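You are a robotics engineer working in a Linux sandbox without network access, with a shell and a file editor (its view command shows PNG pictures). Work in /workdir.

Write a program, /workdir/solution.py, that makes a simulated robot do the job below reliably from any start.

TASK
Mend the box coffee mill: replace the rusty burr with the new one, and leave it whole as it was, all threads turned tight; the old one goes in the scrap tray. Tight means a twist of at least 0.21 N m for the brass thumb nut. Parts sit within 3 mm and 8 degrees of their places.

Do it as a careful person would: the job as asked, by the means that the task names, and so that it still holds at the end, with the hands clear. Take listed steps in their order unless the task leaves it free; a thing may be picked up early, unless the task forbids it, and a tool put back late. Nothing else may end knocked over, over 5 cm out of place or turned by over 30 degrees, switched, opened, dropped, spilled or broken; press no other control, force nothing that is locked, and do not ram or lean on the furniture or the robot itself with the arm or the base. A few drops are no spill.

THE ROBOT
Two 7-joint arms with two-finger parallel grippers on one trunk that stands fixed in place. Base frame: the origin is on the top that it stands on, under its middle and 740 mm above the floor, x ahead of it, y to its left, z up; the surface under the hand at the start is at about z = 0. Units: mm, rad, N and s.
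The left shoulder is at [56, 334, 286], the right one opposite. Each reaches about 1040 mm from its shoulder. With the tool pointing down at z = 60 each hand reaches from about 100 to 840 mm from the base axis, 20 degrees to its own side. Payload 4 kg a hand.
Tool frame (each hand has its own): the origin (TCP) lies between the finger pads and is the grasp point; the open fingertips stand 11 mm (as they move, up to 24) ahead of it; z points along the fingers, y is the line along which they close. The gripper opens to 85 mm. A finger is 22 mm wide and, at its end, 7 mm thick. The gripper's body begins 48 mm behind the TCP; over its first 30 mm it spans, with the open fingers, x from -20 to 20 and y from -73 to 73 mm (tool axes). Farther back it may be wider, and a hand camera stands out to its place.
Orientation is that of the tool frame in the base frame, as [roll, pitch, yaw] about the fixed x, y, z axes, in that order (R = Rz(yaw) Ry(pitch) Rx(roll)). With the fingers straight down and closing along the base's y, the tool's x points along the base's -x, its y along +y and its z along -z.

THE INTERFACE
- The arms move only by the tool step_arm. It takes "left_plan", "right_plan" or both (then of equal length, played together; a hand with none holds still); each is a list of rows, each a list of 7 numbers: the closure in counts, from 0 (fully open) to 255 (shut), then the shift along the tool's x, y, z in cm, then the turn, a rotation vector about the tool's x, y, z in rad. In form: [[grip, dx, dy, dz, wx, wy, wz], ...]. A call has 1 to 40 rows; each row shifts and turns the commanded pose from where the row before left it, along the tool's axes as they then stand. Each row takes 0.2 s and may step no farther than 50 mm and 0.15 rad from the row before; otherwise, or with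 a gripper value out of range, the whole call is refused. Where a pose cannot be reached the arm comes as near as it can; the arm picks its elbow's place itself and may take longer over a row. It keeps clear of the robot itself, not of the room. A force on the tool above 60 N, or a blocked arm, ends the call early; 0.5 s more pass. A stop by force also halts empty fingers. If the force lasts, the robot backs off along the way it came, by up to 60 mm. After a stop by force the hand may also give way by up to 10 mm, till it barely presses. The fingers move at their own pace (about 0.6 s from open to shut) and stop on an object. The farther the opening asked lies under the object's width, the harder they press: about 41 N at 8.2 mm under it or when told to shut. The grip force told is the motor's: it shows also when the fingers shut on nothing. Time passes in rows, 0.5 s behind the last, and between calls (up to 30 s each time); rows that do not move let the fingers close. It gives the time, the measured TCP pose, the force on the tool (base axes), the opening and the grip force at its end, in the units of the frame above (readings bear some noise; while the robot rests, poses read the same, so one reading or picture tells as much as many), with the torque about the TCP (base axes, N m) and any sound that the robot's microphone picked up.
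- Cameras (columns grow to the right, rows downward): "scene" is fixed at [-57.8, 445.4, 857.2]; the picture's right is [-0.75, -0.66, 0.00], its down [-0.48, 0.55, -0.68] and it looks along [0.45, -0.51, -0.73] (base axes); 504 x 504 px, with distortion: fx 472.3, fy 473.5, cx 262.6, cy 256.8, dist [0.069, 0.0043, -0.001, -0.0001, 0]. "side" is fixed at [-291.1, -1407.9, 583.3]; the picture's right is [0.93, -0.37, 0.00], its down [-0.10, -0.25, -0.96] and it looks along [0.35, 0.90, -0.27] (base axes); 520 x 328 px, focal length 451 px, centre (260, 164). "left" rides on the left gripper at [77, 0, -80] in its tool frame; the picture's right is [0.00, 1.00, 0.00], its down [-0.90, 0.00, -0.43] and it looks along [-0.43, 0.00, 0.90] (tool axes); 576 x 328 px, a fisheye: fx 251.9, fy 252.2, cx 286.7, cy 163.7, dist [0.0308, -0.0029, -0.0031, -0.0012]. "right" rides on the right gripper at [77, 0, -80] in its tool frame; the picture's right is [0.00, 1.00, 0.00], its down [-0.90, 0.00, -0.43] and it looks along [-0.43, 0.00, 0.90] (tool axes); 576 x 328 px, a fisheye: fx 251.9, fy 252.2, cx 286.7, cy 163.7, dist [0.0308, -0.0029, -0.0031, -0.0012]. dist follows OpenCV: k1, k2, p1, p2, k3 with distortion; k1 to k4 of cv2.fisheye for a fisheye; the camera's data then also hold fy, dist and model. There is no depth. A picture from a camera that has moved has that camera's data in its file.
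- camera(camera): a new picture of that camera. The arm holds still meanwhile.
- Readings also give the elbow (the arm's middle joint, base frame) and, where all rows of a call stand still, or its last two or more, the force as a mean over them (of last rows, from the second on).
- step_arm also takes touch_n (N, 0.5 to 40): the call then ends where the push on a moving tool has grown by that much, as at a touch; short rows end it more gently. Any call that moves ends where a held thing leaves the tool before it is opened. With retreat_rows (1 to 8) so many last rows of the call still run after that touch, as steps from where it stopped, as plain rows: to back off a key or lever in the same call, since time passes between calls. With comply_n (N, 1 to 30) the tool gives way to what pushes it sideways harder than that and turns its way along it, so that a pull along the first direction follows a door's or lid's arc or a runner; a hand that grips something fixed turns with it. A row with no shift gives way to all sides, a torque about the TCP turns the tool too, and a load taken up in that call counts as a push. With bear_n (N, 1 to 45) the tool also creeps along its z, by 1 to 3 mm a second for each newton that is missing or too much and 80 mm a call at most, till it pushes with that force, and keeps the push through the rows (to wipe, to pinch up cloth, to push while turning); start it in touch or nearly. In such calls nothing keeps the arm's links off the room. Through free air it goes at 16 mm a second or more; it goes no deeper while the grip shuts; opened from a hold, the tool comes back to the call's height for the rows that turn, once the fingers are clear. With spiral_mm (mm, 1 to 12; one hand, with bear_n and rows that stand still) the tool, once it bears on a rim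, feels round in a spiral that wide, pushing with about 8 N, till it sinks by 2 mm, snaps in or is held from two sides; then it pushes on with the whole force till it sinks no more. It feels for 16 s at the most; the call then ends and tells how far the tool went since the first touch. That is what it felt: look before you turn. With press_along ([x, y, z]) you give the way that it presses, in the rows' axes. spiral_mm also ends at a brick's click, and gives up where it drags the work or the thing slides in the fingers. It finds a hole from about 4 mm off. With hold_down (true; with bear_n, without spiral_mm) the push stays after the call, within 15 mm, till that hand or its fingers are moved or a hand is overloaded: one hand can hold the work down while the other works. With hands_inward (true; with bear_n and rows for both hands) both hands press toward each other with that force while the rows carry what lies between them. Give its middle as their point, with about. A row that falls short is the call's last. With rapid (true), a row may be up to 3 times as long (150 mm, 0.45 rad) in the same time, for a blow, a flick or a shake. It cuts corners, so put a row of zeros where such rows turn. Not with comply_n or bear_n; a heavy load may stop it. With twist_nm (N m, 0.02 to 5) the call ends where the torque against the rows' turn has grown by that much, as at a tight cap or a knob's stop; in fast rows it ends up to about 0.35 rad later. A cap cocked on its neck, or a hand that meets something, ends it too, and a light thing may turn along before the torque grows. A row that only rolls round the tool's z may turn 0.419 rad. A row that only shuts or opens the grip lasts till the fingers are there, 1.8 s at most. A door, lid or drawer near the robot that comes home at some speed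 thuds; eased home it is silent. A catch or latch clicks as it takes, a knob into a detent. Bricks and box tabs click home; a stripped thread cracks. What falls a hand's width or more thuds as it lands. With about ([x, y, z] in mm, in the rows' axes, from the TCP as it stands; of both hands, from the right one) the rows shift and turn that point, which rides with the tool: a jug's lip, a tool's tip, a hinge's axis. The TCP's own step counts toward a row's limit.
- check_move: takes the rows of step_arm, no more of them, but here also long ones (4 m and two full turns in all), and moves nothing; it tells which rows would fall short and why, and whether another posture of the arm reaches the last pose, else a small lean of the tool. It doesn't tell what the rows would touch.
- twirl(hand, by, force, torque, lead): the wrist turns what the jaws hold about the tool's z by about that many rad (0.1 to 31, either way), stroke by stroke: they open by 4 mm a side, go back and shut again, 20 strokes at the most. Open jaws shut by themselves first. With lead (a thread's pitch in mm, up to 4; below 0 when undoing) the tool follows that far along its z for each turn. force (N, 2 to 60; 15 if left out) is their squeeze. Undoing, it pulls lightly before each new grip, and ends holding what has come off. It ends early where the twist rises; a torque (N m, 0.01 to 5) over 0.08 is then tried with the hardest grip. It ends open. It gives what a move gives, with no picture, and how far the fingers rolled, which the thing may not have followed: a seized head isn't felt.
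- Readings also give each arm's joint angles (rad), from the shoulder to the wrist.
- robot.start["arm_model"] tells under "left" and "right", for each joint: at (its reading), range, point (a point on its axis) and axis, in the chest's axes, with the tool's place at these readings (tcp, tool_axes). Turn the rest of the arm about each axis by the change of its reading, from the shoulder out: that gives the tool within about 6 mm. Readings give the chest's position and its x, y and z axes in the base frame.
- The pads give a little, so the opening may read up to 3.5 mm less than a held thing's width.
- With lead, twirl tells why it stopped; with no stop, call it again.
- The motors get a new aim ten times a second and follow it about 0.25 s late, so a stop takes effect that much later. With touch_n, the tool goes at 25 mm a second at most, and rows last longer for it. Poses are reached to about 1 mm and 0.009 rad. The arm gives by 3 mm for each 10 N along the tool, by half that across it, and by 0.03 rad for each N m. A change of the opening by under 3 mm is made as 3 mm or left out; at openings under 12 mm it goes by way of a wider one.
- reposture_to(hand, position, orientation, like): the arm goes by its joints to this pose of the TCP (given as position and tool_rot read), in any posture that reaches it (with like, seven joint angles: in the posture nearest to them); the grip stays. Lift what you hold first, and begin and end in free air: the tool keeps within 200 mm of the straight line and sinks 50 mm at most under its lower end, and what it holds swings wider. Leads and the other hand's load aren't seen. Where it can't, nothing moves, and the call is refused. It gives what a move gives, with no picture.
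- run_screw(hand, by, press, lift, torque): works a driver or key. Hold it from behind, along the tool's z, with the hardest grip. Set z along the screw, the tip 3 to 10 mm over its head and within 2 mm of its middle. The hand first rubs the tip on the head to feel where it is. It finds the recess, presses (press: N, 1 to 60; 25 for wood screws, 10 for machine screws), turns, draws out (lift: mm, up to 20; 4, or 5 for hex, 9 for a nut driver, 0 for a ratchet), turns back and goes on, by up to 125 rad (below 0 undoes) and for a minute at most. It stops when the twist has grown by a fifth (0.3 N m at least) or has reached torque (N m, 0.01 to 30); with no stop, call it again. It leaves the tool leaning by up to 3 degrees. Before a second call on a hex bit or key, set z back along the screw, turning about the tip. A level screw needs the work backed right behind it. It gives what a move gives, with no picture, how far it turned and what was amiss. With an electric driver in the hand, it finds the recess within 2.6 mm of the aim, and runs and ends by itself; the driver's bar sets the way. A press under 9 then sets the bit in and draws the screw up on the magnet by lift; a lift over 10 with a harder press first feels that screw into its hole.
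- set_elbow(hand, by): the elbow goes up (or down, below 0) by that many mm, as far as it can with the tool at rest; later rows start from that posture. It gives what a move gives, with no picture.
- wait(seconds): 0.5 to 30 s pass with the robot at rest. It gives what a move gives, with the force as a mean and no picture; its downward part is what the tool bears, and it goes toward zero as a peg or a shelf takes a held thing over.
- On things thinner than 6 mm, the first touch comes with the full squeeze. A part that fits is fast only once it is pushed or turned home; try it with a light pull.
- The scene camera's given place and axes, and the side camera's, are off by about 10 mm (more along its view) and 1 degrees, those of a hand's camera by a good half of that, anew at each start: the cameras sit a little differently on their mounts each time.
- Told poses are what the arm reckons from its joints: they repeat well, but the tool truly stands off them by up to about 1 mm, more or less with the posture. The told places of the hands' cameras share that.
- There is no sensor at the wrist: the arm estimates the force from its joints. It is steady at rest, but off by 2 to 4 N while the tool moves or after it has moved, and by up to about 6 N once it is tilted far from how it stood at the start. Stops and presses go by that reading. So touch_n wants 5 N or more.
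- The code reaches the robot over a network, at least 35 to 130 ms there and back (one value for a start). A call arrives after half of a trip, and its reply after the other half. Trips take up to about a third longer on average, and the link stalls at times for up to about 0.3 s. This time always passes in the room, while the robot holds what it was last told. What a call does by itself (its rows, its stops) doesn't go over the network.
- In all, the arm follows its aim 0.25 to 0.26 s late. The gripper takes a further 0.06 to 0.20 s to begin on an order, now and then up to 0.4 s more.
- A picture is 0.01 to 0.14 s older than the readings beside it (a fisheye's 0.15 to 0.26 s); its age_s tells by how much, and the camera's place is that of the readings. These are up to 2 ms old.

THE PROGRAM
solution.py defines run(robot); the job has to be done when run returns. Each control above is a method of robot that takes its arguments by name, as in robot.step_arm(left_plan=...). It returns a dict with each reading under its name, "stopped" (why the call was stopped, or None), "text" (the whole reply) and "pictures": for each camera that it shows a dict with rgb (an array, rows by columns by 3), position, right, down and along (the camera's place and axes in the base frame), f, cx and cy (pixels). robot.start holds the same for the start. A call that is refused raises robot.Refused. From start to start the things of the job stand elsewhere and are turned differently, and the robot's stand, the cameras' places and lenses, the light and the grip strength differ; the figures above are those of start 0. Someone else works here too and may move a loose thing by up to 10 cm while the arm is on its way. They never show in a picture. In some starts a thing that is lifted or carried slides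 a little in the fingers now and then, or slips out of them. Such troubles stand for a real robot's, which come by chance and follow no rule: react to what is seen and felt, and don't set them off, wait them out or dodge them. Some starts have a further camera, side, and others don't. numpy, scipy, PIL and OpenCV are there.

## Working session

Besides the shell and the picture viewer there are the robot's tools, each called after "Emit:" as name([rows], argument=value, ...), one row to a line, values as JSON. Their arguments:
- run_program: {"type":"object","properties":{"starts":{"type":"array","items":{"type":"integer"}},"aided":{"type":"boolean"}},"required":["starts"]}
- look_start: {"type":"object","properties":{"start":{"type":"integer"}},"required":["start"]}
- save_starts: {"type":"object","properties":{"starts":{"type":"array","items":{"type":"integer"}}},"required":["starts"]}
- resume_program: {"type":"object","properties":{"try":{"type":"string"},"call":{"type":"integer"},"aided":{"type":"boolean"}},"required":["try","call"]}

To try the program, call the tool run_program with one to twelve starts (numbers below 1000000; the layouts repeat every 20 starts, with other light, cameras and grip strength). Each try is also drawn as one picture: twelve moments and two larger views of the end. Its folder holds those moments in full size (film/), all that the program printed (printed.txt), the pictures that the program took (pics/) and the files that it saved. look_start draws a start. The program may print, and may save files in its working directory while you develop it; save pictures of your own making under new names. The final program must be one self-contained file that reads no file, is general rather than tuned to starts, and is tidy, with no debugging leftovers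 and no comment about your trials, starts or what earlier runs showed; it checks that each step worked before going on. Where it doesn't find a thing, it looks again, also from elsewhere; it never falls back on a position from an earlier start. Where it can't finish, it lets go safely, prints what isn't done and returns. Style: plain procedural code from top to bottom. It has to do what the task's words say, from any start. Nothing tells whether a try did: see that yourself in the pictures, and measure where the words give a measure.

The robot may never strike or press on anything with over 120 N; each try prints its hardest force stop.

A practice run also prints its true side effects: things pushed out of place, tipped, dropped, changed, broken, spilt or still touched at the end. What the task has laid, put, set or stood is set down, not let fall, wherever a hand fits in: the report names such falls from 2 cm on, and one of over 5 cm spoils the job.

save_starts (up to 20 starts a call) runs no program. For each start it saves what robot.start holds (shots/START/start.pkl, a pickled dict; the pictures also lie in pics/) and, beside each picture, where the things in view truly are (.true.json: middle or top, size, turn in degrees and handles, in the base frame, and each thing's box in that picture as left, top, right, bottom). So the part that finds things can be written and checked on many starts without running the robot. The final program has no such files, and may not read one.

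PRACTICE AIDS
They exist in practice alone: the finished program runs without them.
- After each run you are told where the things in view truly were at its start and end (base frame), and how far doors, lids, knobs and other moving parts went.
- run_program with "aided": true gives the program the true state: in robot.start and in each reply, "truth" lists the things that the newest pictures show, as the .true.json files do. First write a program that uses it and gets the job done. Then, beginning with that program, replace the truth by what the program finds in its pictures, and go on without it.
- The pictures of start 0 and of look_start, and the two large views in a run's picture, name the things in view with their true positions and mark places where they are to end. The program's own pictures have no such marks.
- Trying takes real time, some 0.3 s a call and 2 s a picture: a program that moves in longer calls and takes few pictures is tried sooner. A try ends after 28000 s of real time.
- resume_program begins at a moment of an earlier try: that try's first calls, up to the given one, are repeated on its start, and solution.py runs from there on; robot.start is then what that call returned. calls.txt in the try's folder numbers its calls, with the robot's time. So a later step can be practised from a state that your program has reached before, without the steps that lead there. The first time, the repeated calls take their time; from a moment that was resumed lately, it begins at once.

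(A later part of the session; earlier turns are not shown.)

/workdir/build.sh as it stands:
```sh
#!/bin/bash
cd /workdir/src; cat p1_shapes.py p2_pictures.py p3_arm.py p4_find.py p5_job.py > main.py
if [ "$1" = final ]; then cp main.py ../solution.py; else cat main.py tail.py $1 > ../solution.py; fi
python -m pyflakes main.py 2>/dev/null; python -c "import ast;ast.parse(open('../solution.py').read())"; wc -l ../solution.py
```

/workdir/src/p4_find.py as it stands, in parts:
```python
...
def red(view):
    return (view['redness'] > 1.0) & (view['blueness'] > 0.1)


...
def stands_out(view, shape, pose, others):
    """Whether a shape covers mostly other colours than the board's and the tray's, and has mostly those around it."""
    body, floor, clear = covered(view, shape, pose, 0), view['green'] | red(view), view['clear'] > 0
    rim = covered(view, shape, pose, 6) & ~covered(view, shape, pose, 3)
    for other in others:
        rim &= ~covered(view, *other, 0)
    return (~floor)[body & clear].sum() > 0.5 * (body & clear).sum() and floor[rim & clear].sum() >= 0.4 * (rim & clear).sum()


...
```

View /tmp/a.png

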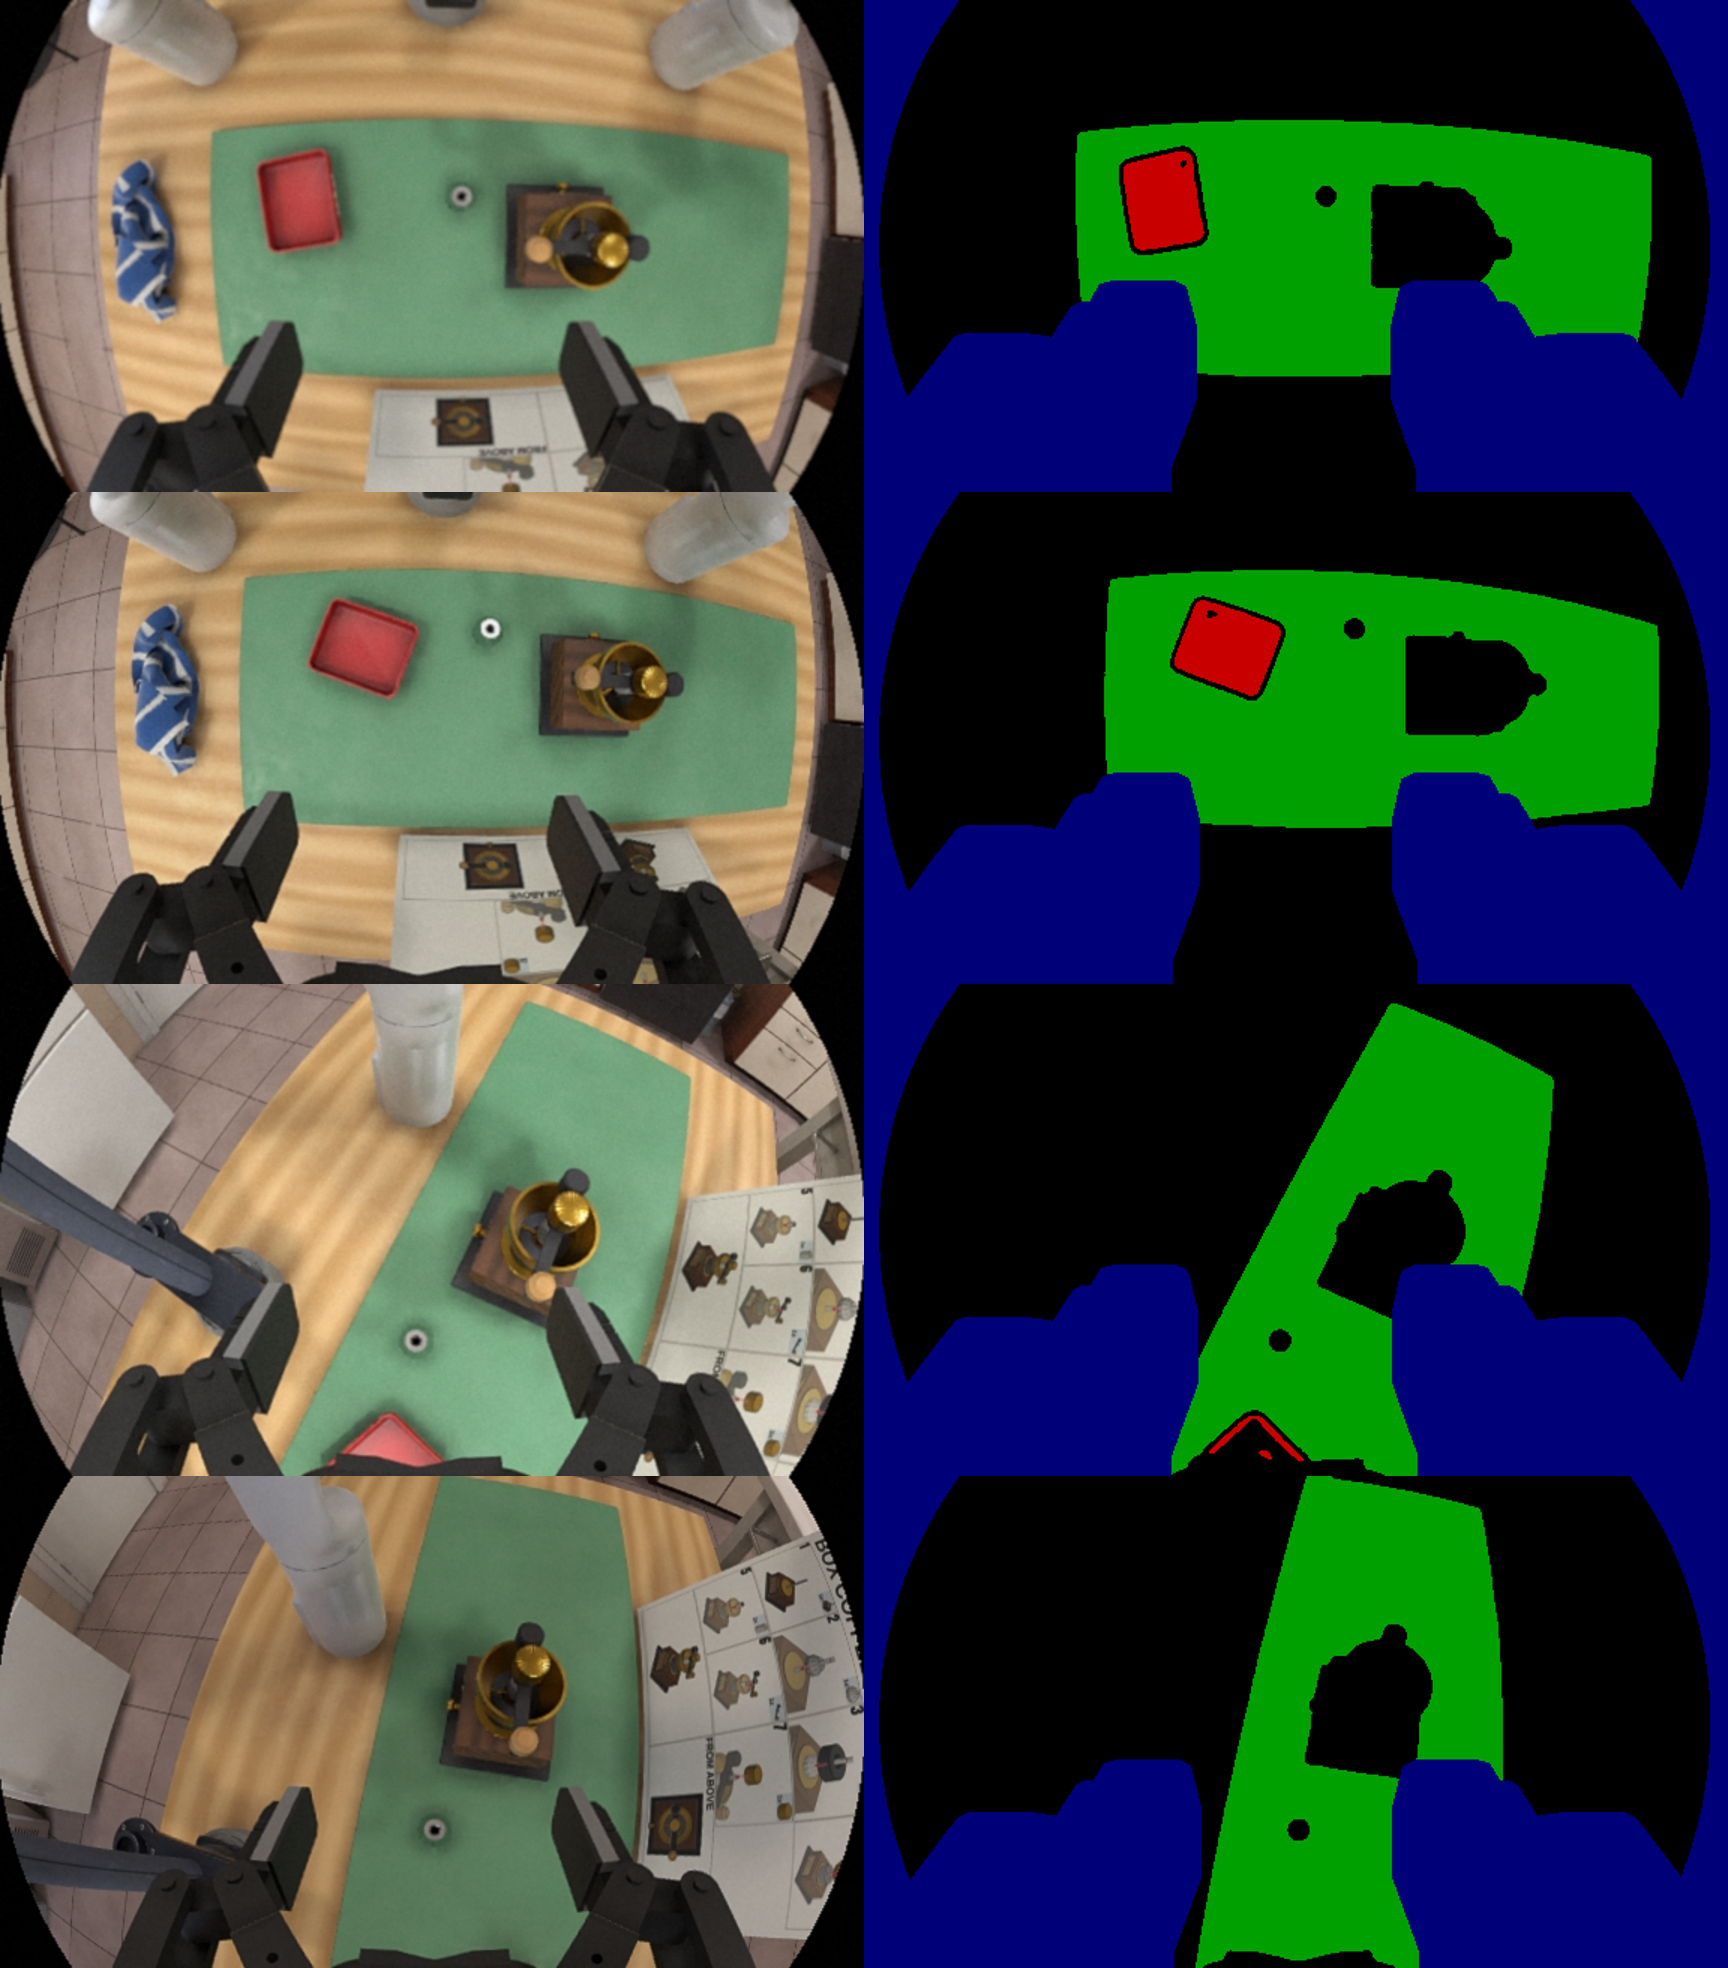

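```bash
cd /workdir && python - <<'E'
p='src/p4_find.py'; s=open(p).read()
s=s.replace("    return (view['redness'] > 1.0) & (view['blueness'] > 0.1)","    return ((view['redness'] > 1.0) & (view['blueness'] > 0.1)) | ((view['redness'] > 0.7) & (view['blueness'] > 0.25))")
s=s.replace('''    """Whether a shape covers mostly other colours than the board's and the tray's, and has mostly those around it."""''','''    """Whether a shape covers other colours than the board's and the tray's, and has those around it."""''')
s=s.replace("> 0.5 * (body & clear).sum() and","> 0.2 * (body & clear).sum() and")
open(p,'w').write(s)
E
./build.sh && OMP_NUM_THREADS=1 python t4.py 2>&1 | head -15
```

```text
1312 ../solution.py
runs/015_start1 True 183 True [ 0.51 -2.78  0.  ] True [ 1.34 -7.01  0.  ] 0 0.75 {'crank': np.float64(-179.19913190644112)} [(array([ 71.64, -90.96]), np.float64(0.29)), (array([-0.11, -5.83]), np.float64(0.74)), (array([ 70.03, -59.28]), np.float64(0.26))] 3.8s
runs/016_start2 True 182 True [2.4  0.75 0.  ] True [2.62 1.87 0.  ] -2 0.77 {'crank': np.float64(-180.15682110470794)} [(array([1.58, 1.34]), np.float64(0.78))] 3.2s
runs/016_start3 True 185 True [ 0.55 -6.63  0.  ] True [-2.36 -3.71  0.  ] -1 0.75 {} [(array([-1.53, -3.8 ]), np.float64(0.8)), (array([ 54.29, 252.3 ]), np.float64(0.61))] 4.2s
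    lost2 new burr ([197.0, 48.0, 20.0], 0) [(array([218., -78.]), 0.0, None), (array([427., 438.]), 0.0, None), (array([307., -41.]), np.float64(0.66), 105), (array([283., 295.]), np.float64(0.55), 105)]
    lost2 new burr ([228.0, 67.0, 20.0], 0) [(array([338., -17.]), np.float64(0.66), 105), (array([229., -73.]), np.float64(0.61), 105), (array([259., 280.]), np.float64(0.42), 0), (array([220.,  69.]), np.float64(0.75), 0)]
    lost2 new burr ([210.0, 58.0, 20.0], 0) [(array([225., -73.]), np.float64(0.57), 105), (array([307., -52.]), np.float64(0.66), 105), (array([158., -92.]), np.float64(0.4), 180), (array([280., 293.]), np.float64(0.53), 105)]
runs/016_start4 True 171 True [-3.58 -0.07  0.  ] True [-5.28  6.48  0.  ] 0 0.76 {'crank': np.float64(-179.44766692329392)} [(array([-3.83,  3.5 ]), np.float64(0.78))] 3.6s
    lost2 new burr ([211.0, 96.0, 20.0], 0) [(array([235., -28.]), np.float64(0.63), 105), (array([212., 105.]), np.float64(0.82), 0)]
runs/016_start5 True 179 True [-5.49  0.51  0.  ] True [-9.44 -7.33  0.  ] 1 0.77 {'crank': np.float64(-89.91637636395622)} [(array([  69.79, -114.56]), np.float64(0.23)), (array([-8.99, -5.48]), np.float64(0.65))] 4.4s
    lost2 new burr ([255.0, -85.0, 20.0], 0) [(array([ 330., -182.]), np.float64(0.33), 105), (array([250., -85.]), np.float64(0.69), 0)]
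    lost2 new burr ([242.0, -91.0, 20.0], 0) [(array([ 330., -183.]), np.float64(0.34), 105), (array([237., -91.]), np.float64(0.74), 0)]
runs/016_start6 True 178 True [-2.05 -1.71  0.  ] True [-1.7  -3.47  0.  ] -1 0.75 {'crank': np.float64(-89.51944857870198)} [(array([-2.8, -4.2]), np.float64(0.73))] 2.2s
runs/016_start7 True 180 True [-0.5   3.17  0.  ] True [-1.97  1.74  0.  ] 1 0.75 {'crank': np.float64(-179.72883863113984)} [(array([-1.63, -1.58]), np.float64(0.61))] 3.1s
fetch crank      crank 0.70 0.2 h-90 | NEG nut 0.00 0.0 h17
fetch sleeve     sleeve 0.81 0.4 h17 | NEG crank 0.12 1.1 h-122
```

Emit:
run_program(starts=[1,2], aided=true)

```text
start 1: the program ran to its end; ended at 280 s after 126 calls; force stops 0; side effects: none; picture: runs/017_start1/film.png
truly, at the start (base frame, mm): new burr middle [208.0, -63.0, 20.0], turned 28.0 degrees; grinding ring middle [265.0, 180.0, 79.0], turned -90.0 degrees; brass hopper middle [265.0, 180.0, 110.0], turned -90.0 degrees; spacer sleeve middle [265.0, 180.0, 118.0], turned -90.0 degrees; crank handle middle [265.0, 166.0, 149.0], turned -90.0 degrees; brass thumb nut middle [265.0, 180.0, 157.0], turned -90.0 degrees; scrap tray inside top [305.0, -150.0, 12.0], turned -90.0 degrees; scrap tray middle [305.0, -150.0, 20.0], turned -90.0 degrees; box coffee mill leaflet middle [559.0, 199.0, 133.0], turned -90.0 degrees; box mill body middle [265.0, 180.0, 84.0], turned -90.0 degrees; box mill drawer middle [258.0, 180.0, 31.0], slid to 0.0 (shut 0.0, open 60.0); green board middle [285.0, 180.0, 4.0], turned -90.0 degrees; instant coffee jar lid middle [870.0, 370.0, 256.0], turned 180.0 degrees
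truly, at the end (base frame, mm): new burr middle [208.0, -63.0, 20.0], turned 28.0 degrees; grinding ring middle [376.0, 368.0, 21.0], turned -118.0 degrees; brass hopper middle [255.0, 308.0, 26.0], turned -88.0 degrees; spacer sleeve middle [181.0, 81.0, 24.0], turned -88.0 degrees; crank handle middle [340.0, 39.0, 23.0], turned -117.0 degrees; brass thumb nut middle [269.0, 35.0, 17.0], turned -32.0 degrees; rusty burr middle [306.0, -154.0, 24.0], turned 153.0 degrees; scrap tray inside top [305.0, -150.0, 12.0], turned -90.0 degrees; scrap tray middle [305.0, -150.0, 20.0], turned -90.0 degrees; box mill body middle [265.0, 178.0, 84.0], turned -88.0 degrees; box mill drawer middle [258.0, 178.0, 31.0], slid to 0.0 (shut 0.0, open 60.0); green board middle [285.0, 180.0, 4.0], turned -90.0 degrees; blue napkin middle [284.0, -371.0, 25.0], its own corners [[300.0, -339.0, 1.0], [394.0, -379.0, 1.0], [316.0, -320.0, 36.0], [164.0, -352.0, 30.0]], 18% lying open
truly, parts that move: box mill drawer slides from 0 (shut) to 60 (open) mm: 0 at the start, 0 to 0 on the way, 0 at the end
[270|17] NOTE ['right hand out of reach, approached as far as the arm can: row 10 (row 10: joint 4 at its end (1 is at the shoulder); short by 4.0 mm and 0.105 rad)'] [279.3, -131.6, 219.7] 51.8 [-1.3
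[273|17] NOTE ['right hand out of reach, approached as far as the arm can: row 6 (row 6: joint 4 at its end (1 is at the shoulder); short by 4.0 mm and 0.105 rad)'] [269.2, -121.0, 270.1] 51.8 [-2.4, 
[278|17] NOTE ['right hand out of reach, approached as far as the arm can: row 23 (row 23: joint 1, 7 at its end (1 is at the shoulder); short by 36.0 mm and 0.017 rad)'] [211.2, -73.6, 227.9] 51.8 [0
Not done, from putting the mill together with the new burr on: the way to [214. -71.  84.] is barred
[280|17] end real 582

start 2: the program ran to its end; ended at 573 s after 289 calls; force stops 0; side effects: none; picture: runs/017_start2/film.png
truly, at the start (base frame, mm): new burr middle [269.0, 14.0, 20.0], turned 86.0 degrees; grinding ring middle [315.0, 130.0, 79.0], turned -90.0 degrees; brass hopper middle [315.0, 130.0, 110.0], turned -90.0 degrees; spacer sleeve middle [315.0, 130.0, 118.0], turned -90.0 degrees; crank handle middle [315.0, 116.0, 149.0], turned -90.0 degrees; brass thumb nut middle [315.0, 130.0, 157.0], turned -90.0 degrees; scrap tray inside top [273.0, -176.0, 12.0], turned -171.0 degrees; box mill body middle [315.0, 130.0, 84.0], turned -90.0 degrees; scrap tray middle [273.0, -176.0, 20.0], turned -171.0 degrees; box mill drawer middle [308.0, 130.0, 31.0], slid to 0.0 (shut 0.0, open 60.0); green board middle [335.0, 130.0, 4.0], turned -90.0 degrees; box coffee mill leaflet middle [610.0, 118.0, 133.0], turned -90.0 degrees
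truly, at the end (base frame, mm): new burr middle [315.0, 131.0, 78.0], turned 65.0 degrees; grinding ring middle [314.0, 132.0, 79.0], turned -85.0 degrees; brass hopper middle [315.0, 130.0, 110.0], turned -89.0 degrees; spacer sleeve middle [315.0, 130.0, 118.0], turned -119.0 degrees; crank handle middle [315.0, 117.0, 148.0], turned -90.0 degrees; brass thumb nut middle [315.0, 130.0, 156.0], turned -163.0 degrees; rusty burr middle [272.0, -174.0, 24.0], turned -69.0 degrees; scrap tray inside top [273.0, -176.0, 12.0], turned -171.0 degrees; scrap tray middle [273.0, -176.0, 20.0], turned -171.0 degrees; blue napkin middle [334.0, -421.0, 25.0], its own corners [[350.0, -389.0, 1.0], [444.0, -429.0, 1.0], [366.0, -370.0, 36.0], [214.0, -402.0, 30.0]], 18% lying open; box mill body middle [315.0, 130.0, 84.0], turned -89.0 degrees; box mill drawer middle [308.0, 130.0, 31.0], slid to 0.0 (shut 0.0, open 60.0); green board middle [335.0, 130.0, 4.0], turned -90.0 degrees
truly, parts that move: box mill drawer slides from 0 (shut) to 60 (open) mm: 0 at the start, 0 to 0 on the way, 0 at the end
[306|24] > seek mill
[407|41] > hunt nut
The nut takes a twist of 0.41 N m.
The mill is mended and the old burr lies in the scrap tray.
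[573|48] end real 1717
```

```bash
cd /workdir && cut -c1-220 runs/017_start2/trace.txt
```

```text
[4|-1] > survey 
[20|4] check_on_shaft crank 0.38 0.66 err [-0.3  0.9  0. ] tilt 0/0 h -90/-90
[20|4] calibrate  True [-0.5  0.  -0.4] [ 3.8  1.  -0.5] err [-0.3  0.9  0. ] tilt 0/0 h -0/-90
[20|4] spot_tray  True err [0.1 2.  0. ] tilt 0/0 h 7/-171
[20|4] strangers  [[268.0, 15.0]]
[20|4] recognise new burr 0.78 err [-0.   0.4 -0. ] tilt 0/0 h 0/86
[20|4] > unscrew_nut 
[30|5] check_mill  True 0.57 err [0.3 0.8 0. ] tilt 0/0 h 0/-90
[35|5] bear  -3.5 0.1 [0.8, 3.0, -8.2]
[40|5] roll  -5.6 True z 148.9 [-2.6, -1.8, -9.5] [-0.14, -0.23, 0.0] 2.03
[48|5] roll  5.6 True z 148.8 [-0.1, 1.1, 1.6] [-0.09, -0.12, -0.11] -2.22
[51|5] bear  -3.5 0.0 [1.3, 1.9, -6.0]
[56|5] roll  -5.6 True z 150.5 [-3.5, -3.7, -6.9] [0.07, -0.24, 0.03] 1.99
[64|5] roll  5.6 True z 150.4 [-1.5, 0.8, 0.3] [-0.02, -0.26, 0.1] -2.27
[67|5] bear  -3.5 0.0 [0.9, 1.6, -5.9]
[72|5] roll  -5.6 True z 152.0 [-2.1, -3.6, -7.0] [-0.03, 0.02, 0.01] 1.99
[79|5] roll  5.6 True z 151.1 [-0.6, 1.2, -0.8] [-0.07, -0.24, 0.03] -2.28
[83|5] bear  -3.5 0.0 [2.7, 3.7, -6.0]
[88|5] roll  -5.6 True z 152.7 [0.5, -2.3, -7.4] [-0.06, -0.27, 0.03] 1.98
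[95|5] roll  5.6 True z 152.8 [0.2, 1.2, -0.6] [-0.1, -0.06, 0.01] -2.29
[98|5] bear  -3.5 0.0 [3.8, 3.5, -5.9]
[104|5] roll  -5.6 True z 153.7 [-1.1, -2.0, -7.0] [0.0, -0.34, 0.06] 2.05
[111|5] roll  5.6 True z 153.4 [-1.0, 1.2, 1.7] [-0.09, -0.13, -0.02] -2.28
[114|5] bear  -3.5 0.0 [1.2, 1.7, -5.5]
[119|5] roll  -5.6 True z 154.6 [-1.8, -2.1, -7.0] [-0.02, -0.22, -0.05] 2.0
[127|5] roll  5.6 True z 154.9 [-0.6, 1.3, 0.3] [-0.15, -0.26, -0.02] -2.26
[130|5] bear  -3.5 0.0 [-0.4, 2.9, -6.1]
[135|5] roll  -5.6 True z 157.3 [0.4, -1.5, 0.6] [-0.18, -0.14, 0.12] 2.01
[136|5] bear  -3 2.6 [0.1, 0.4, -0.6]
[136|5] > set_aside nut
[136|5] free_spot  [344.9 -10.   39. ] 3.92
[143|5] lower  0.07 [-1.4, 1.0, 3.5] xy [ 0.5 -0.5]
[145|6] recognise nut 0.86 err [ 0.8  0.6 -0.1] tilt 0/0 h -30/-32
[145|6] < set_aside nut True
[145|6] > pick_up crank
[145|6] > approach crank
[150|7] check_mill  True 0.69 err [0. 0. 0.] tilt 0/0 h 1/-89
[150|7] check_on_shaft crank 0.54 0.66 err [0.3 0.  1. ] tilt 0/3 h -90/-89
[150|7] < approach crank True
[156|7] seize crank True 22.1 36.1 [-1.1, 0.7, 1.7] yaw -90
[159|7] > set_aside crank
[159|7] free_spot  [420.3  35.   35.5] -89.72
[166|7] lower  -0.25 [-1.3, 0.4, 1.1] xy [-0.3  0.2]
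[168|8] recognise crank 0.76 err [-0.1 -0.6  0.2] tilt 0/0 h -90/-90
[168|8] < set_aside crank True
[168|8] > pick_up sleeve
[168|8] > approach sleeve
[172|9] check_mill  True 0.78 err [-0.2 -0.   0. ] tilt 0/0 h 1/-89
[172|9] check_on_shaft sleeve 0.86 0.81 err [ 0.8 -0.   0. ] tilt 0/0 h 1/-89
[172|9] < approach sleeve True
[178|9] seize sleeve True 20.0 37.6 [-1.3, 1.5, 0.9] yaw -90
[182|9] > set_aside sleeve
[182|9] free_spot  [299.8 -40.1  46.2] -120.0
[188|9] lower  -0.43 [-0.3, 0.9, 2.1] xy [-0.6 -0.3]
[190|10] recognise sleeve 0.87 err [ 0.2  0.2 -0. ] tilt 0/0 h -29/-119
[190|10] < set_aside sleeve True
[190|10] > pick_up hopper
[190|10] > approach hopper
[193|11] check_mill  True 0.78 err [-0.2 -0.4  0. ] tilt 0/0 h 1/-89
[193|11] check_on_shaft hopper 0.13 0.82 err [ 0.8 -0.4  0. ] tilt 0/0 h 60/-89
[193|11] < approach hopper True
[200|11] seize hopper True 80.0 35.6 [-2.5, 0.9, 3.1] yaw -90
[205|11] > set_aside hopper
[205|11] free_spot  [315.1 260.5  40.9] -90.0
[212|11] lower  -0.07 [-0.1, 0.5, 0.1] xy [1.2 0.7]
[214|12] recognise hopper 0.86 err [0.3 0.4 0.6] tilt 0/0 h 60/-89
[214|12] < set_aside hopper True
[214|12] > pick_up ring
[214|12] > approach ring
[218|13] check_mill  True 0.88 err [0.2 0.2 0. ] tilt 0/0 h 1/-89
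[218|13] check_on_shaft ring 0.11 0.97 err [ 1.2  0.1 -0.1] tilt 0/0 h -4/-89
[218|13] < approach ring True
[226|13] seize ring True 55.9 36.4 [-3.3, 0.1, 0.9] yaw -90
[231|13] > set_aside ring
[231|13] free_spot  [ 420.  -104.3   33. ] -90.0
[239|13] lower  -0.0 [-2.2, 2.3, -0.8] xy [0.  0.6]
[241|14] recognise ring 0.84 err [ 0.8 -0.2 -0. ] tilt 0/0 h -3/-89
[241|14] < set_aside ring True
[241|14] > pick_up old burr
[241|14] > approach old burr
[244|15] check_mill  True 0.81 err [0.4 0.3 0. ] tilt 0/0 h 0/-89
[244|15] check_on_shaft old burr 1.73 0.74 err [1.4 0.3 0. ] tilt 0/0 h 0/-89
[244|15] < approach old burr True
[252|15] seize old burr True 36.8 37.5 [-2.5, 1.7, 2.0] yaw -90
[257|15] > scrap old burr
[265|16] lower  -0.22 [-2.4, 2.0, 1.9] xy [-0.   0.2]
[267|17] recognise old burr 0.75 err [-0.3  0.3  0. ] tilt 0/0 h 20/-69
[267|17] < scrap old burr True
[267|17] > pick_up new burr
[267|17] > approach new burr
[269|18] recognise new burr 0.63 err [ 0.5  0.5 -0. ] tilt 0/0 h -4/86
[269|18] < approach new burr True
[276|18] seize new burr True 36.8 37.3 [-3.7, 2.2, 1.9] yaw -70
[277|18] > slide_on new burr
[277|19] check_grasp  True 0.48 off [-0.1  1.1  0.9] err [0.7 1.4 0.5] tilt 4/0 h -4/86
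[277|19] > line_up new burr
[281|20] check_grasp  True 0.49 off [0.4 1.6 0.3] err [0.5 2.2 0.7] tilt 5/0 h -24/66
[281|20] check_mill  True 0.84 err [0.4 0.3 0. ] tilt 0/0 h 0/-89
[281|20] < line_up new burr True
[288|20] lower  0.31 [-1.8, 1.4, 1.4] xy [-0.   1.7]
[290|21] check_mill  True 0.66 err [-0.1  0.2  0. ] tilt 0/0 h 1/-89
[290|21] check_on_shaft new burr 0.58 0.38 err [0.9 0.2 0. ] tilt 0/0 h -24/67
[290|21] < slide_on new burr True
[290|21] > pick_up ring
[290|21] > approach ring
[294|22] recognise ring 0.85 err [ 0.8 -0.3 -0. ] tilt 0/0 h -4/-89
[294|22] < approach ring True
[299|22] seize ring True 55.9 37.6 [-3.1, 1.8, 2.2] yaw -90
[301|22] > slide_on ring
[301|23] check_grasp  True 0.88 off [-0.1  0.3 -0.7] err [ 0.6  0.3 -0. ] tilt 0/0 h -4/-89
[301|23] > line_up ring
[306|24] check_grasp  True 0.87 off [-0.1 -0.2 -1.3] err [ 1.   0.  -1.3] tilt 0/0 h -4/-89
[306|24] > seek mill
[316|26] check_mill  False 0.2 err [-1.1  0.3  0. ] tilt 0/0 h 1/-89
[322|27] check_grasp  True 0.82 off [-0.1 -2.2 -4.1] err [ 1.2 -0.5 -0.6] tilt 2/6 h -3/-84
[322|27] check_mill  True 0.46 err [-1.1  0.3  0. ] tilt 0/0 h 1/-89
[322|27] < line_up ring True
[328|27] lower  0.91 [-2.8, 1.3, -2.3] xy [0.4 1.8]
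[331|28] check_mill  True 0.85 err [-0.3  0.5  0. ] tilt 0/0 h 1/-89
[331|28] check_on_shaft ring 1.47 0.9 err [ 0.1 -0.1 -0. ] tilt 0/0 h -6/-85
[331|28] < slide_on ring True
[331|28] > pick_up hopper
[331|28] > approach hopper
[335|29] recognise hopper 0.86 err [0.1 0.6 0.4] tilt 0/0 h 61/-89
[335|29] < approach hopper True
[342|29] seize hopper True 80.0 34.8 [-1.4, 1.3, 2.0] yaw -90
[344|29] > slide_on hopper
[344|30] check_grasp  True 0.83 off [ 0.2 -0.6  0.7] err [ 0.4 -0.   0.6] tilt 1/0 h 61/-89
[344|30] > line_up hopper
[348|31] check_grasp  True 0.81 off [ 0.1 -0.3  0.6] err [0.2 0.6 1.3] tilt 0/0 h 59/-90
[348|31] check_mill  True 0.72 err [-0.3  0.5  0. ] tilt 0/0 h 1/-89
[348|31] < line_up hopper True
[354|31] lower  0.58 [-0.1, -0.3, 0.7] xy [ 0.  -0.1]
[356|32] check_mill  True 0.77 err [-1. -0.  0.] tilt 0/0 h 1/-89
[356|32] check_on_shaft hopper 0.11 0.83 err [ 0. -0.  0.] tilt 0/0 h 61/-89
[356|32] < slide_on hopper True
[356|32] > pick_up sleeve
[356|32] > approach sleeve
[361|33] recognise sleeve 0.89 err [ 0.3  0.1 -0. ] tilt 0/0 h -29/-119
[361|33] < approach sleeve True
[367|33] seize sleeve True 20.0 35.6 [-1.1, 1.4, 0.9] yaw -90
[368|33] > slide_on sleeve
[368|34] check_grasp  True 0.75 off [ 0.2 -0.8 -0.5] err [ 0.3 -0.5 -0.1] tilt 1/0 h -29/-119
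[368|34] > line_up sleeve
[373|35] check_grasp  True 0.67 off [ 0.3 -0.6 -0.4] err [1.1 0.  0. ] tilt 0/0 h -29/-119
[373|35] check_mill  True 0.74 err [-1. -0.  0.] tilt 0/0 h 1/-89
[373|35] < line_up sleeve True
[378|35] lower  0.22 [-0.8, 0.8, 1.6] xy [ 0.7 -0. ]
[380|36] check_mill  True 0.77 err [-0.6  0.3  0. ] tilt 0/0 h 1/-89
[380|36] check_on_shaft sleeve 0.76 0.73 err [0.4 0.3 0. ] tilt 0/0 h -29/-118
[380|36] < slide_on sleeve True
[380|36] > pick_up crank
[380|36] > approach crank
[383|37] recognise crank 0.77 err [ 0.1 -0.8  0.3] tilt 0/0 h -90/-90
[383|37] < approach crank True
[390|37] seize crank True 22.1 37.1 [-0.4, 1.7, 1.2] yaw -90
[392|37] > slide_on crank
[392|38] check_grasp  True 0.78 off [ 0.3 -0.4 -0.7] err [ 1.  -0.8 -0.4] tilt 1/0 h -90/-90
[392|38] > line_up crank
[396|39] check_grasp  True 0.68 off [-0.2  0.1 -0.2] err [0.  0.3 0.2] tilt 1/0 h -90/-90
[396|39] check_mill  True 0.82 err [-0.6  0.3  0. ] tilt 0/0 h 1/-89
[396|39] < line_up crank True
[401|39] lower  -0.53 [-0.1, 0.7, 1.5] xy [0.1 0.1]
[403|40] check_mill  True 0.68 err [-1.   0.2  0. ] tilt 0/0 h 1/-89
[403|40] check_on_shaft crank 0.25 0.66 err [-0.7  0.2  1. ] tilt 0/4 h -89/-89
[403|40] < slide_on crank True
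[403|40] > pick_up nut
[403|40] > approach nut
[407|41] recognise nut 0.0 
[407|41] > hunt nut
[412|42] strangers  [[373.0, 39.0]]
[414|43] recognise nut 0.94 err [1.1 1.  0. ] tilt 0/0 h -30/-36
[414|43] < approach nut False
[414|43] > approach nut
[421|44] recognise nut 0.86 err [1.  1.8 0. ] tilt 0/0 h -30/-36
[421|44] < approach nut True
[426|44] seize nut True 27.6 43.1 [-1.3, 1.0, 0.7] yaw -230
[428|44] > start_nut nut
[428|45] check_grasp  True 0.77 off [-0.6  1.5  0.4] err [-0.3  1.4  0.1] tilt 2/0 h -30/-36
[428|45] > line_up nut
[435|46] check_grasp  True 0.74 off [-0.3 -1.2  0.4] err [ 0.5 -1.   0.2] tilt 3/1 h 110/103
[435|46] check_mill  True 0.67 err [-1.   0.2  0. ] tilt 0/0 h 1/-89
[435|46] < line_up nut True
[438|46] roll  -2.16 True z 175.1 [0.4, 1.1, -0.5] [-0.13, -0.01, -0.03] 2.03
[440|46] lower  -0.69 [0.4, 1.0, 1.5] xy [ 2.2 -0. ]
[442|46] bear  2.2 0.0 [0.1, 0.2, 4.8]
[447|46] roll  5.6 True z 153.3 [-1.3, 2.6, 1.9] [0.19, 0.0, 0.01] -2.22
[447|46] bear  -4.6 0.0 [0.1, 5.0, -7.5]
[447|46] < start_nut nut True
[447|46] > tighten_nut 
[455|46] roll  -5.61 True z 154.6 [-0.4, 0.3, -0.1] [0.09, -0.18, 0.06] 2.02
[462|46] roll  5.6 True z 153.3 [3.7, -3.1, 0.8] [-0.03, 0.13, -0.11] -2.27
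[470|46] roll  -5.6 True z 153.3 [-0.3, 1.1, 0.2] [-0.15, -0.11, 0.05] 2.0
[478|46] roll  5.6 True z 152.5 [2.1, -2.2, 0.6] [-0.17, -0.17, -0.01] -2.23
[485|46] roll  -5.6 True z 152.7 [-0.3, 0.8, 1.0] [-0.06, -0.1, -0.02] 1.96
[493|46] roll  5.6 True z 151.3 [2.3, -2.7, 0.0] [-0.07, -0.18, 0.17] -2.27
[501|46] roll  -5.6 True z 151.2 [-0.1, 1.2, -0.3] [-0.11, -0.11, 0.0] 2.0
[509|46] roll  5.6 True z 150.7 [1.8, 0.4, 0.5] [-0.05, 0.24, -0.03] -2.21
[516|46] roll  -5.6 True z 150.7 [-0.9, 1.1, 1.1] [-0.05, -0.2, 0.09] 2.0
[523|46] roll  5.6 True z 148.4 [2.9, 0.5, 0.5] [-0.12, 0.07, 0.1] -2.22
[530|46] roll  -5.6 True z 149.0 [-1.3, 0.7, 0.0] [-0.05, -0.29, -0.03] 1.98
[533|46] bear  4 0.0 [-1.0, -2.8, 8.0]
[534|46] roll  0.2 True z 148.8 [-0.5, -2.4, 8.6] [-0.35, -0.08, -0.04] 1.8
[535|46] roll  0.2 True z 148.7 [0.2, -3.4, 8.3] [-0.2, -0.01, -0.01] 1.62
[536|46] roll  0.2 True z 148.7 [1.1, -2.2, 8.5] [-0.29, 0.14, -0.01] 1.44
[536|46] roll  0.2 True z 148.7 [0.8, -3.0, 9.0] [-0.08, 0.13, -0.07] 1.25
[537|46] roll  0.2 True z 148.7 [0.5, -2.8, 8.3] [-0.32, 0.14, 0.07] 1.08
[538|46] roll  0.2 True z 148.7 [0.3, -3.2, 7.7] [-0.13, -0.1, 0.0] 0.9
[538|46] roll  0.2 True z 148.7 [-0.4, -2.2, 8.0] [-0.22, -0.07, 0.0] 0.72
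[539|46] roll  0.2 True z 148.7 [1.3, 0.0, 6.7] [-0.2, -0.08, 0.04] 0.55
[540|46] roll  0.2 True z 148.6 [1.1, 0.7, 7.1] [-0.23, 0.0, -0.03] 0.38
[541|46] roll  0.2 True z 148.6 [1.1, 0.3, 8.1] [-0.21, -0.08, 0.0] 0.21
[542|46] roll  0.2 True z 148.6 [-0.2, 0.4, 7.4] [-0.26, -0.21, 0.04] 0.04
[542|46] roll  0.2 True z 148.5 [-0.1, -2.3, 8.2] [-0.16, -0.13, 0.06] -0.15
[543|46] roll  0.2 True z 148.5 [1.6, -1.6, 7.7] [-0.25, 0.03, -0.06] -0.32
[544|46] roll  0.2 True z 148.4 [1.0, -2.0, 8.0] [-0.23, -0.04, 0.11] -0.49
[545|46] roll  0.2 True z 148.4 [1.2, -1.1, 7.6] [-0.28, 0.04, -0.02] -0.67
[546|46] roll  0.2 True z 148.4 [0.9, -1.8, 7.8] [-0.27, 0.11, -0.02] -0.84
[546|46] roll  0.2 True z 148.3 [0.9, -2.0, 8.3] [-0.11, -0.04, 0.09] -1.02
[547|46] roll  0.2 True z 148.3 [1.4, -0.7, 7.4] [-0.3, -0.03, 0.11] -1.19
[548|46] roll  0.2 True z 148.2 [1.8, 0.0, 7.8] [-0.45, -0.04, 0.09] -1.36
[549|46] roll  0.2 True z 148.2 [1.4, -0.7, 6.5] [-0.22, 0.0, 0.03] -1.53
[550|46] roll  0.2 True z 148.2 [1.8, -1.1, 5.7] [-0.22, 0.03, 0.07] -1.69
[550|46] roll  0.2 True z 148.2 [-1.3, -0.5, 4.9] [-0.09, -0.09, 0.27] -1.88
[552|46] roll  0.08 True z 148.0 [0.9, 0.8, 3.8] [-0.21, -0.01, 0.12] -1.96
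[552|46] roll  0.08 True z 147.9 [-0.3, -0.7, 4.5] [-0.13, -0.15, 0.27] -2.02
[553|46] roll  0.08 True z 147.8 [0.4, 0.4, 5.0] [-0.33, -0.01, 0.25] -2.09
[554|46] roll  0.08 True z 147.6 [1.0, 1.6, 4.8] [-0.31, -0.14, 0.36] -2.15
[555|46] roll  0.08 True z 147.5 [1.1, 3.3, 4.2] [-0.32, -0.02, 0.47] -2.22
[558|46] > final_check 
[563|47] check_mill  True 0.68 err [0.1 0.7 0. ] tilt 0/0 h 0/-89
[563|47] check_on_shaft nut 0.65 0.76 err [0.1 0.7 1. ] tilt 0/0 h -88/-163
[563|47] check_on_shaft crank 0.65 0.64 err [ 0.1 -0.3  1. ] tilt 0/0 h -90/-90
[563|47] check_on_shaft hopper 0.18 0.82 err [0.1 0.7 0. ] tilt 0/0 h 63/-89
[569|48] spot_tray  True err [0.1 0.5 0. ] tilt 0/0 h 9/-171
[569|48] recognise old burr 0.84 err [0.9 0.4 0.1] tilt 0/0 h 9/-69
[573|48] end real 1717
```

View /workdir/runs/017_start2/film.png

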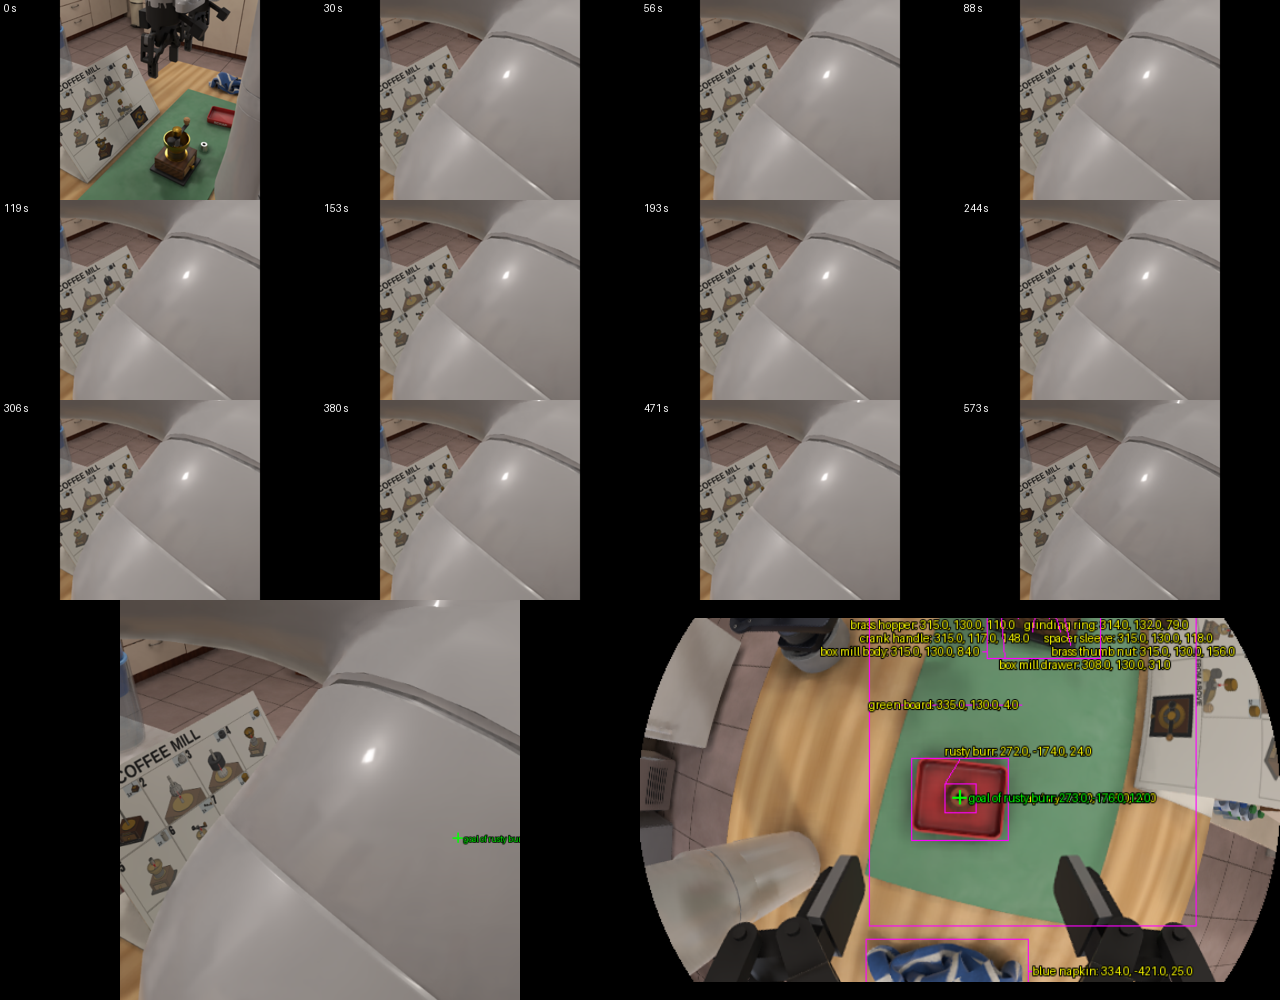

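```bash
cd /workdir && tail -22 runs/017_start1/trace.txt | cut -c1-330; tail -12 runs/017_start1/calls.txt | cut -c1-300; ls runs/017_start1
```

```text
[224|13] seize ring True 56.2 29.2 [0.9, 0.3, 1.4] yaw -90
[229|13] > set_aside ring
[229|13] free_spot  [372.6 361.4  33.5] -120.0
[236|13] lower  -0.14 [-0.3, 0.3, -1.5] xy [0.8 2. ]
[239|14] recognise ring 0.89 err [-0.3 -0.9  0.2] tilt 0/0 h 61/-118
[239|14] < set_aside ring True
[239|14] > pick_up old burr
[239|14] > approach old burr
[242|15] check_mill  True 0.86 err [ 0.3 -1.2  0. ] tilt 0/0 h 92/-88
[242|15] check_on_shaft old burr 0.68 0.76 err [ 0.3 -1.2  0. ] tilt 0/0 h 92/-88
[242|15] < approach old burr True
[249|15] seize old burr True 36.7 29.7 [-0.9, -0.1, 0.9] yaw -90
[255|15] > scrap old burr
[264|16] lower  0.05 [-1.6, 2.9, 1.0] xy [-0.8  0.2]
[267|17] recognise old burr 0.78 err [-0.4 -0.3  0. ] tilt 0/0 h -28/153
[267|17] < scrap old burr True
[267|17] > pick_up new burr
[267|17] > approach new burr
[270|17] NOTE ['right hand out of reach, approached as far as the arm can: row 10 (row 10: joint 4 at its end (1 is at the shoulder); short by 4.0 mm and 0.105 rad)'] [279.3, -131.6, 219.7] 51.8 [-1.3, 2.3, 0.0]
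[273|17] NOTE ['right hand out of reach, approached as far as the arm can: row 6 (row 6: joint 4 at its end (1 is at the shoulder); short by 4.0 mm and 0.105 rad)'] [269.2, -121.0, 270.1] 51.8 [-2.4, 2.4, -0.5]
[278|17] NOTE ['right hand out of reach, approached as far as the arm can: row 23 (row 23: joint 1, 7 at its end (1 is at the shoulder); short by 36.0 mm and 0.017 rad)'] [211.2, -73.6, 227.9] 51.8 [0.0, 0.7, -0.2]
[280|17] end real 582
115 254.7 s step_arm
116 260.9 s step_arm
117 260.9 s camera
118 264.5 s step_arm
119 265.7 s step_arm
120 266.8 s step_arm
121 266.9 s camera
122 270.4 s step_arm
123 272.8 s step_arm
124 278.0 s step_arm
125 278.9 s step_arm
126 280.1 s step_arm
calls.txt
film
film.png
log.pkl
pics
printed.txt
solution.py
trace.txt
```

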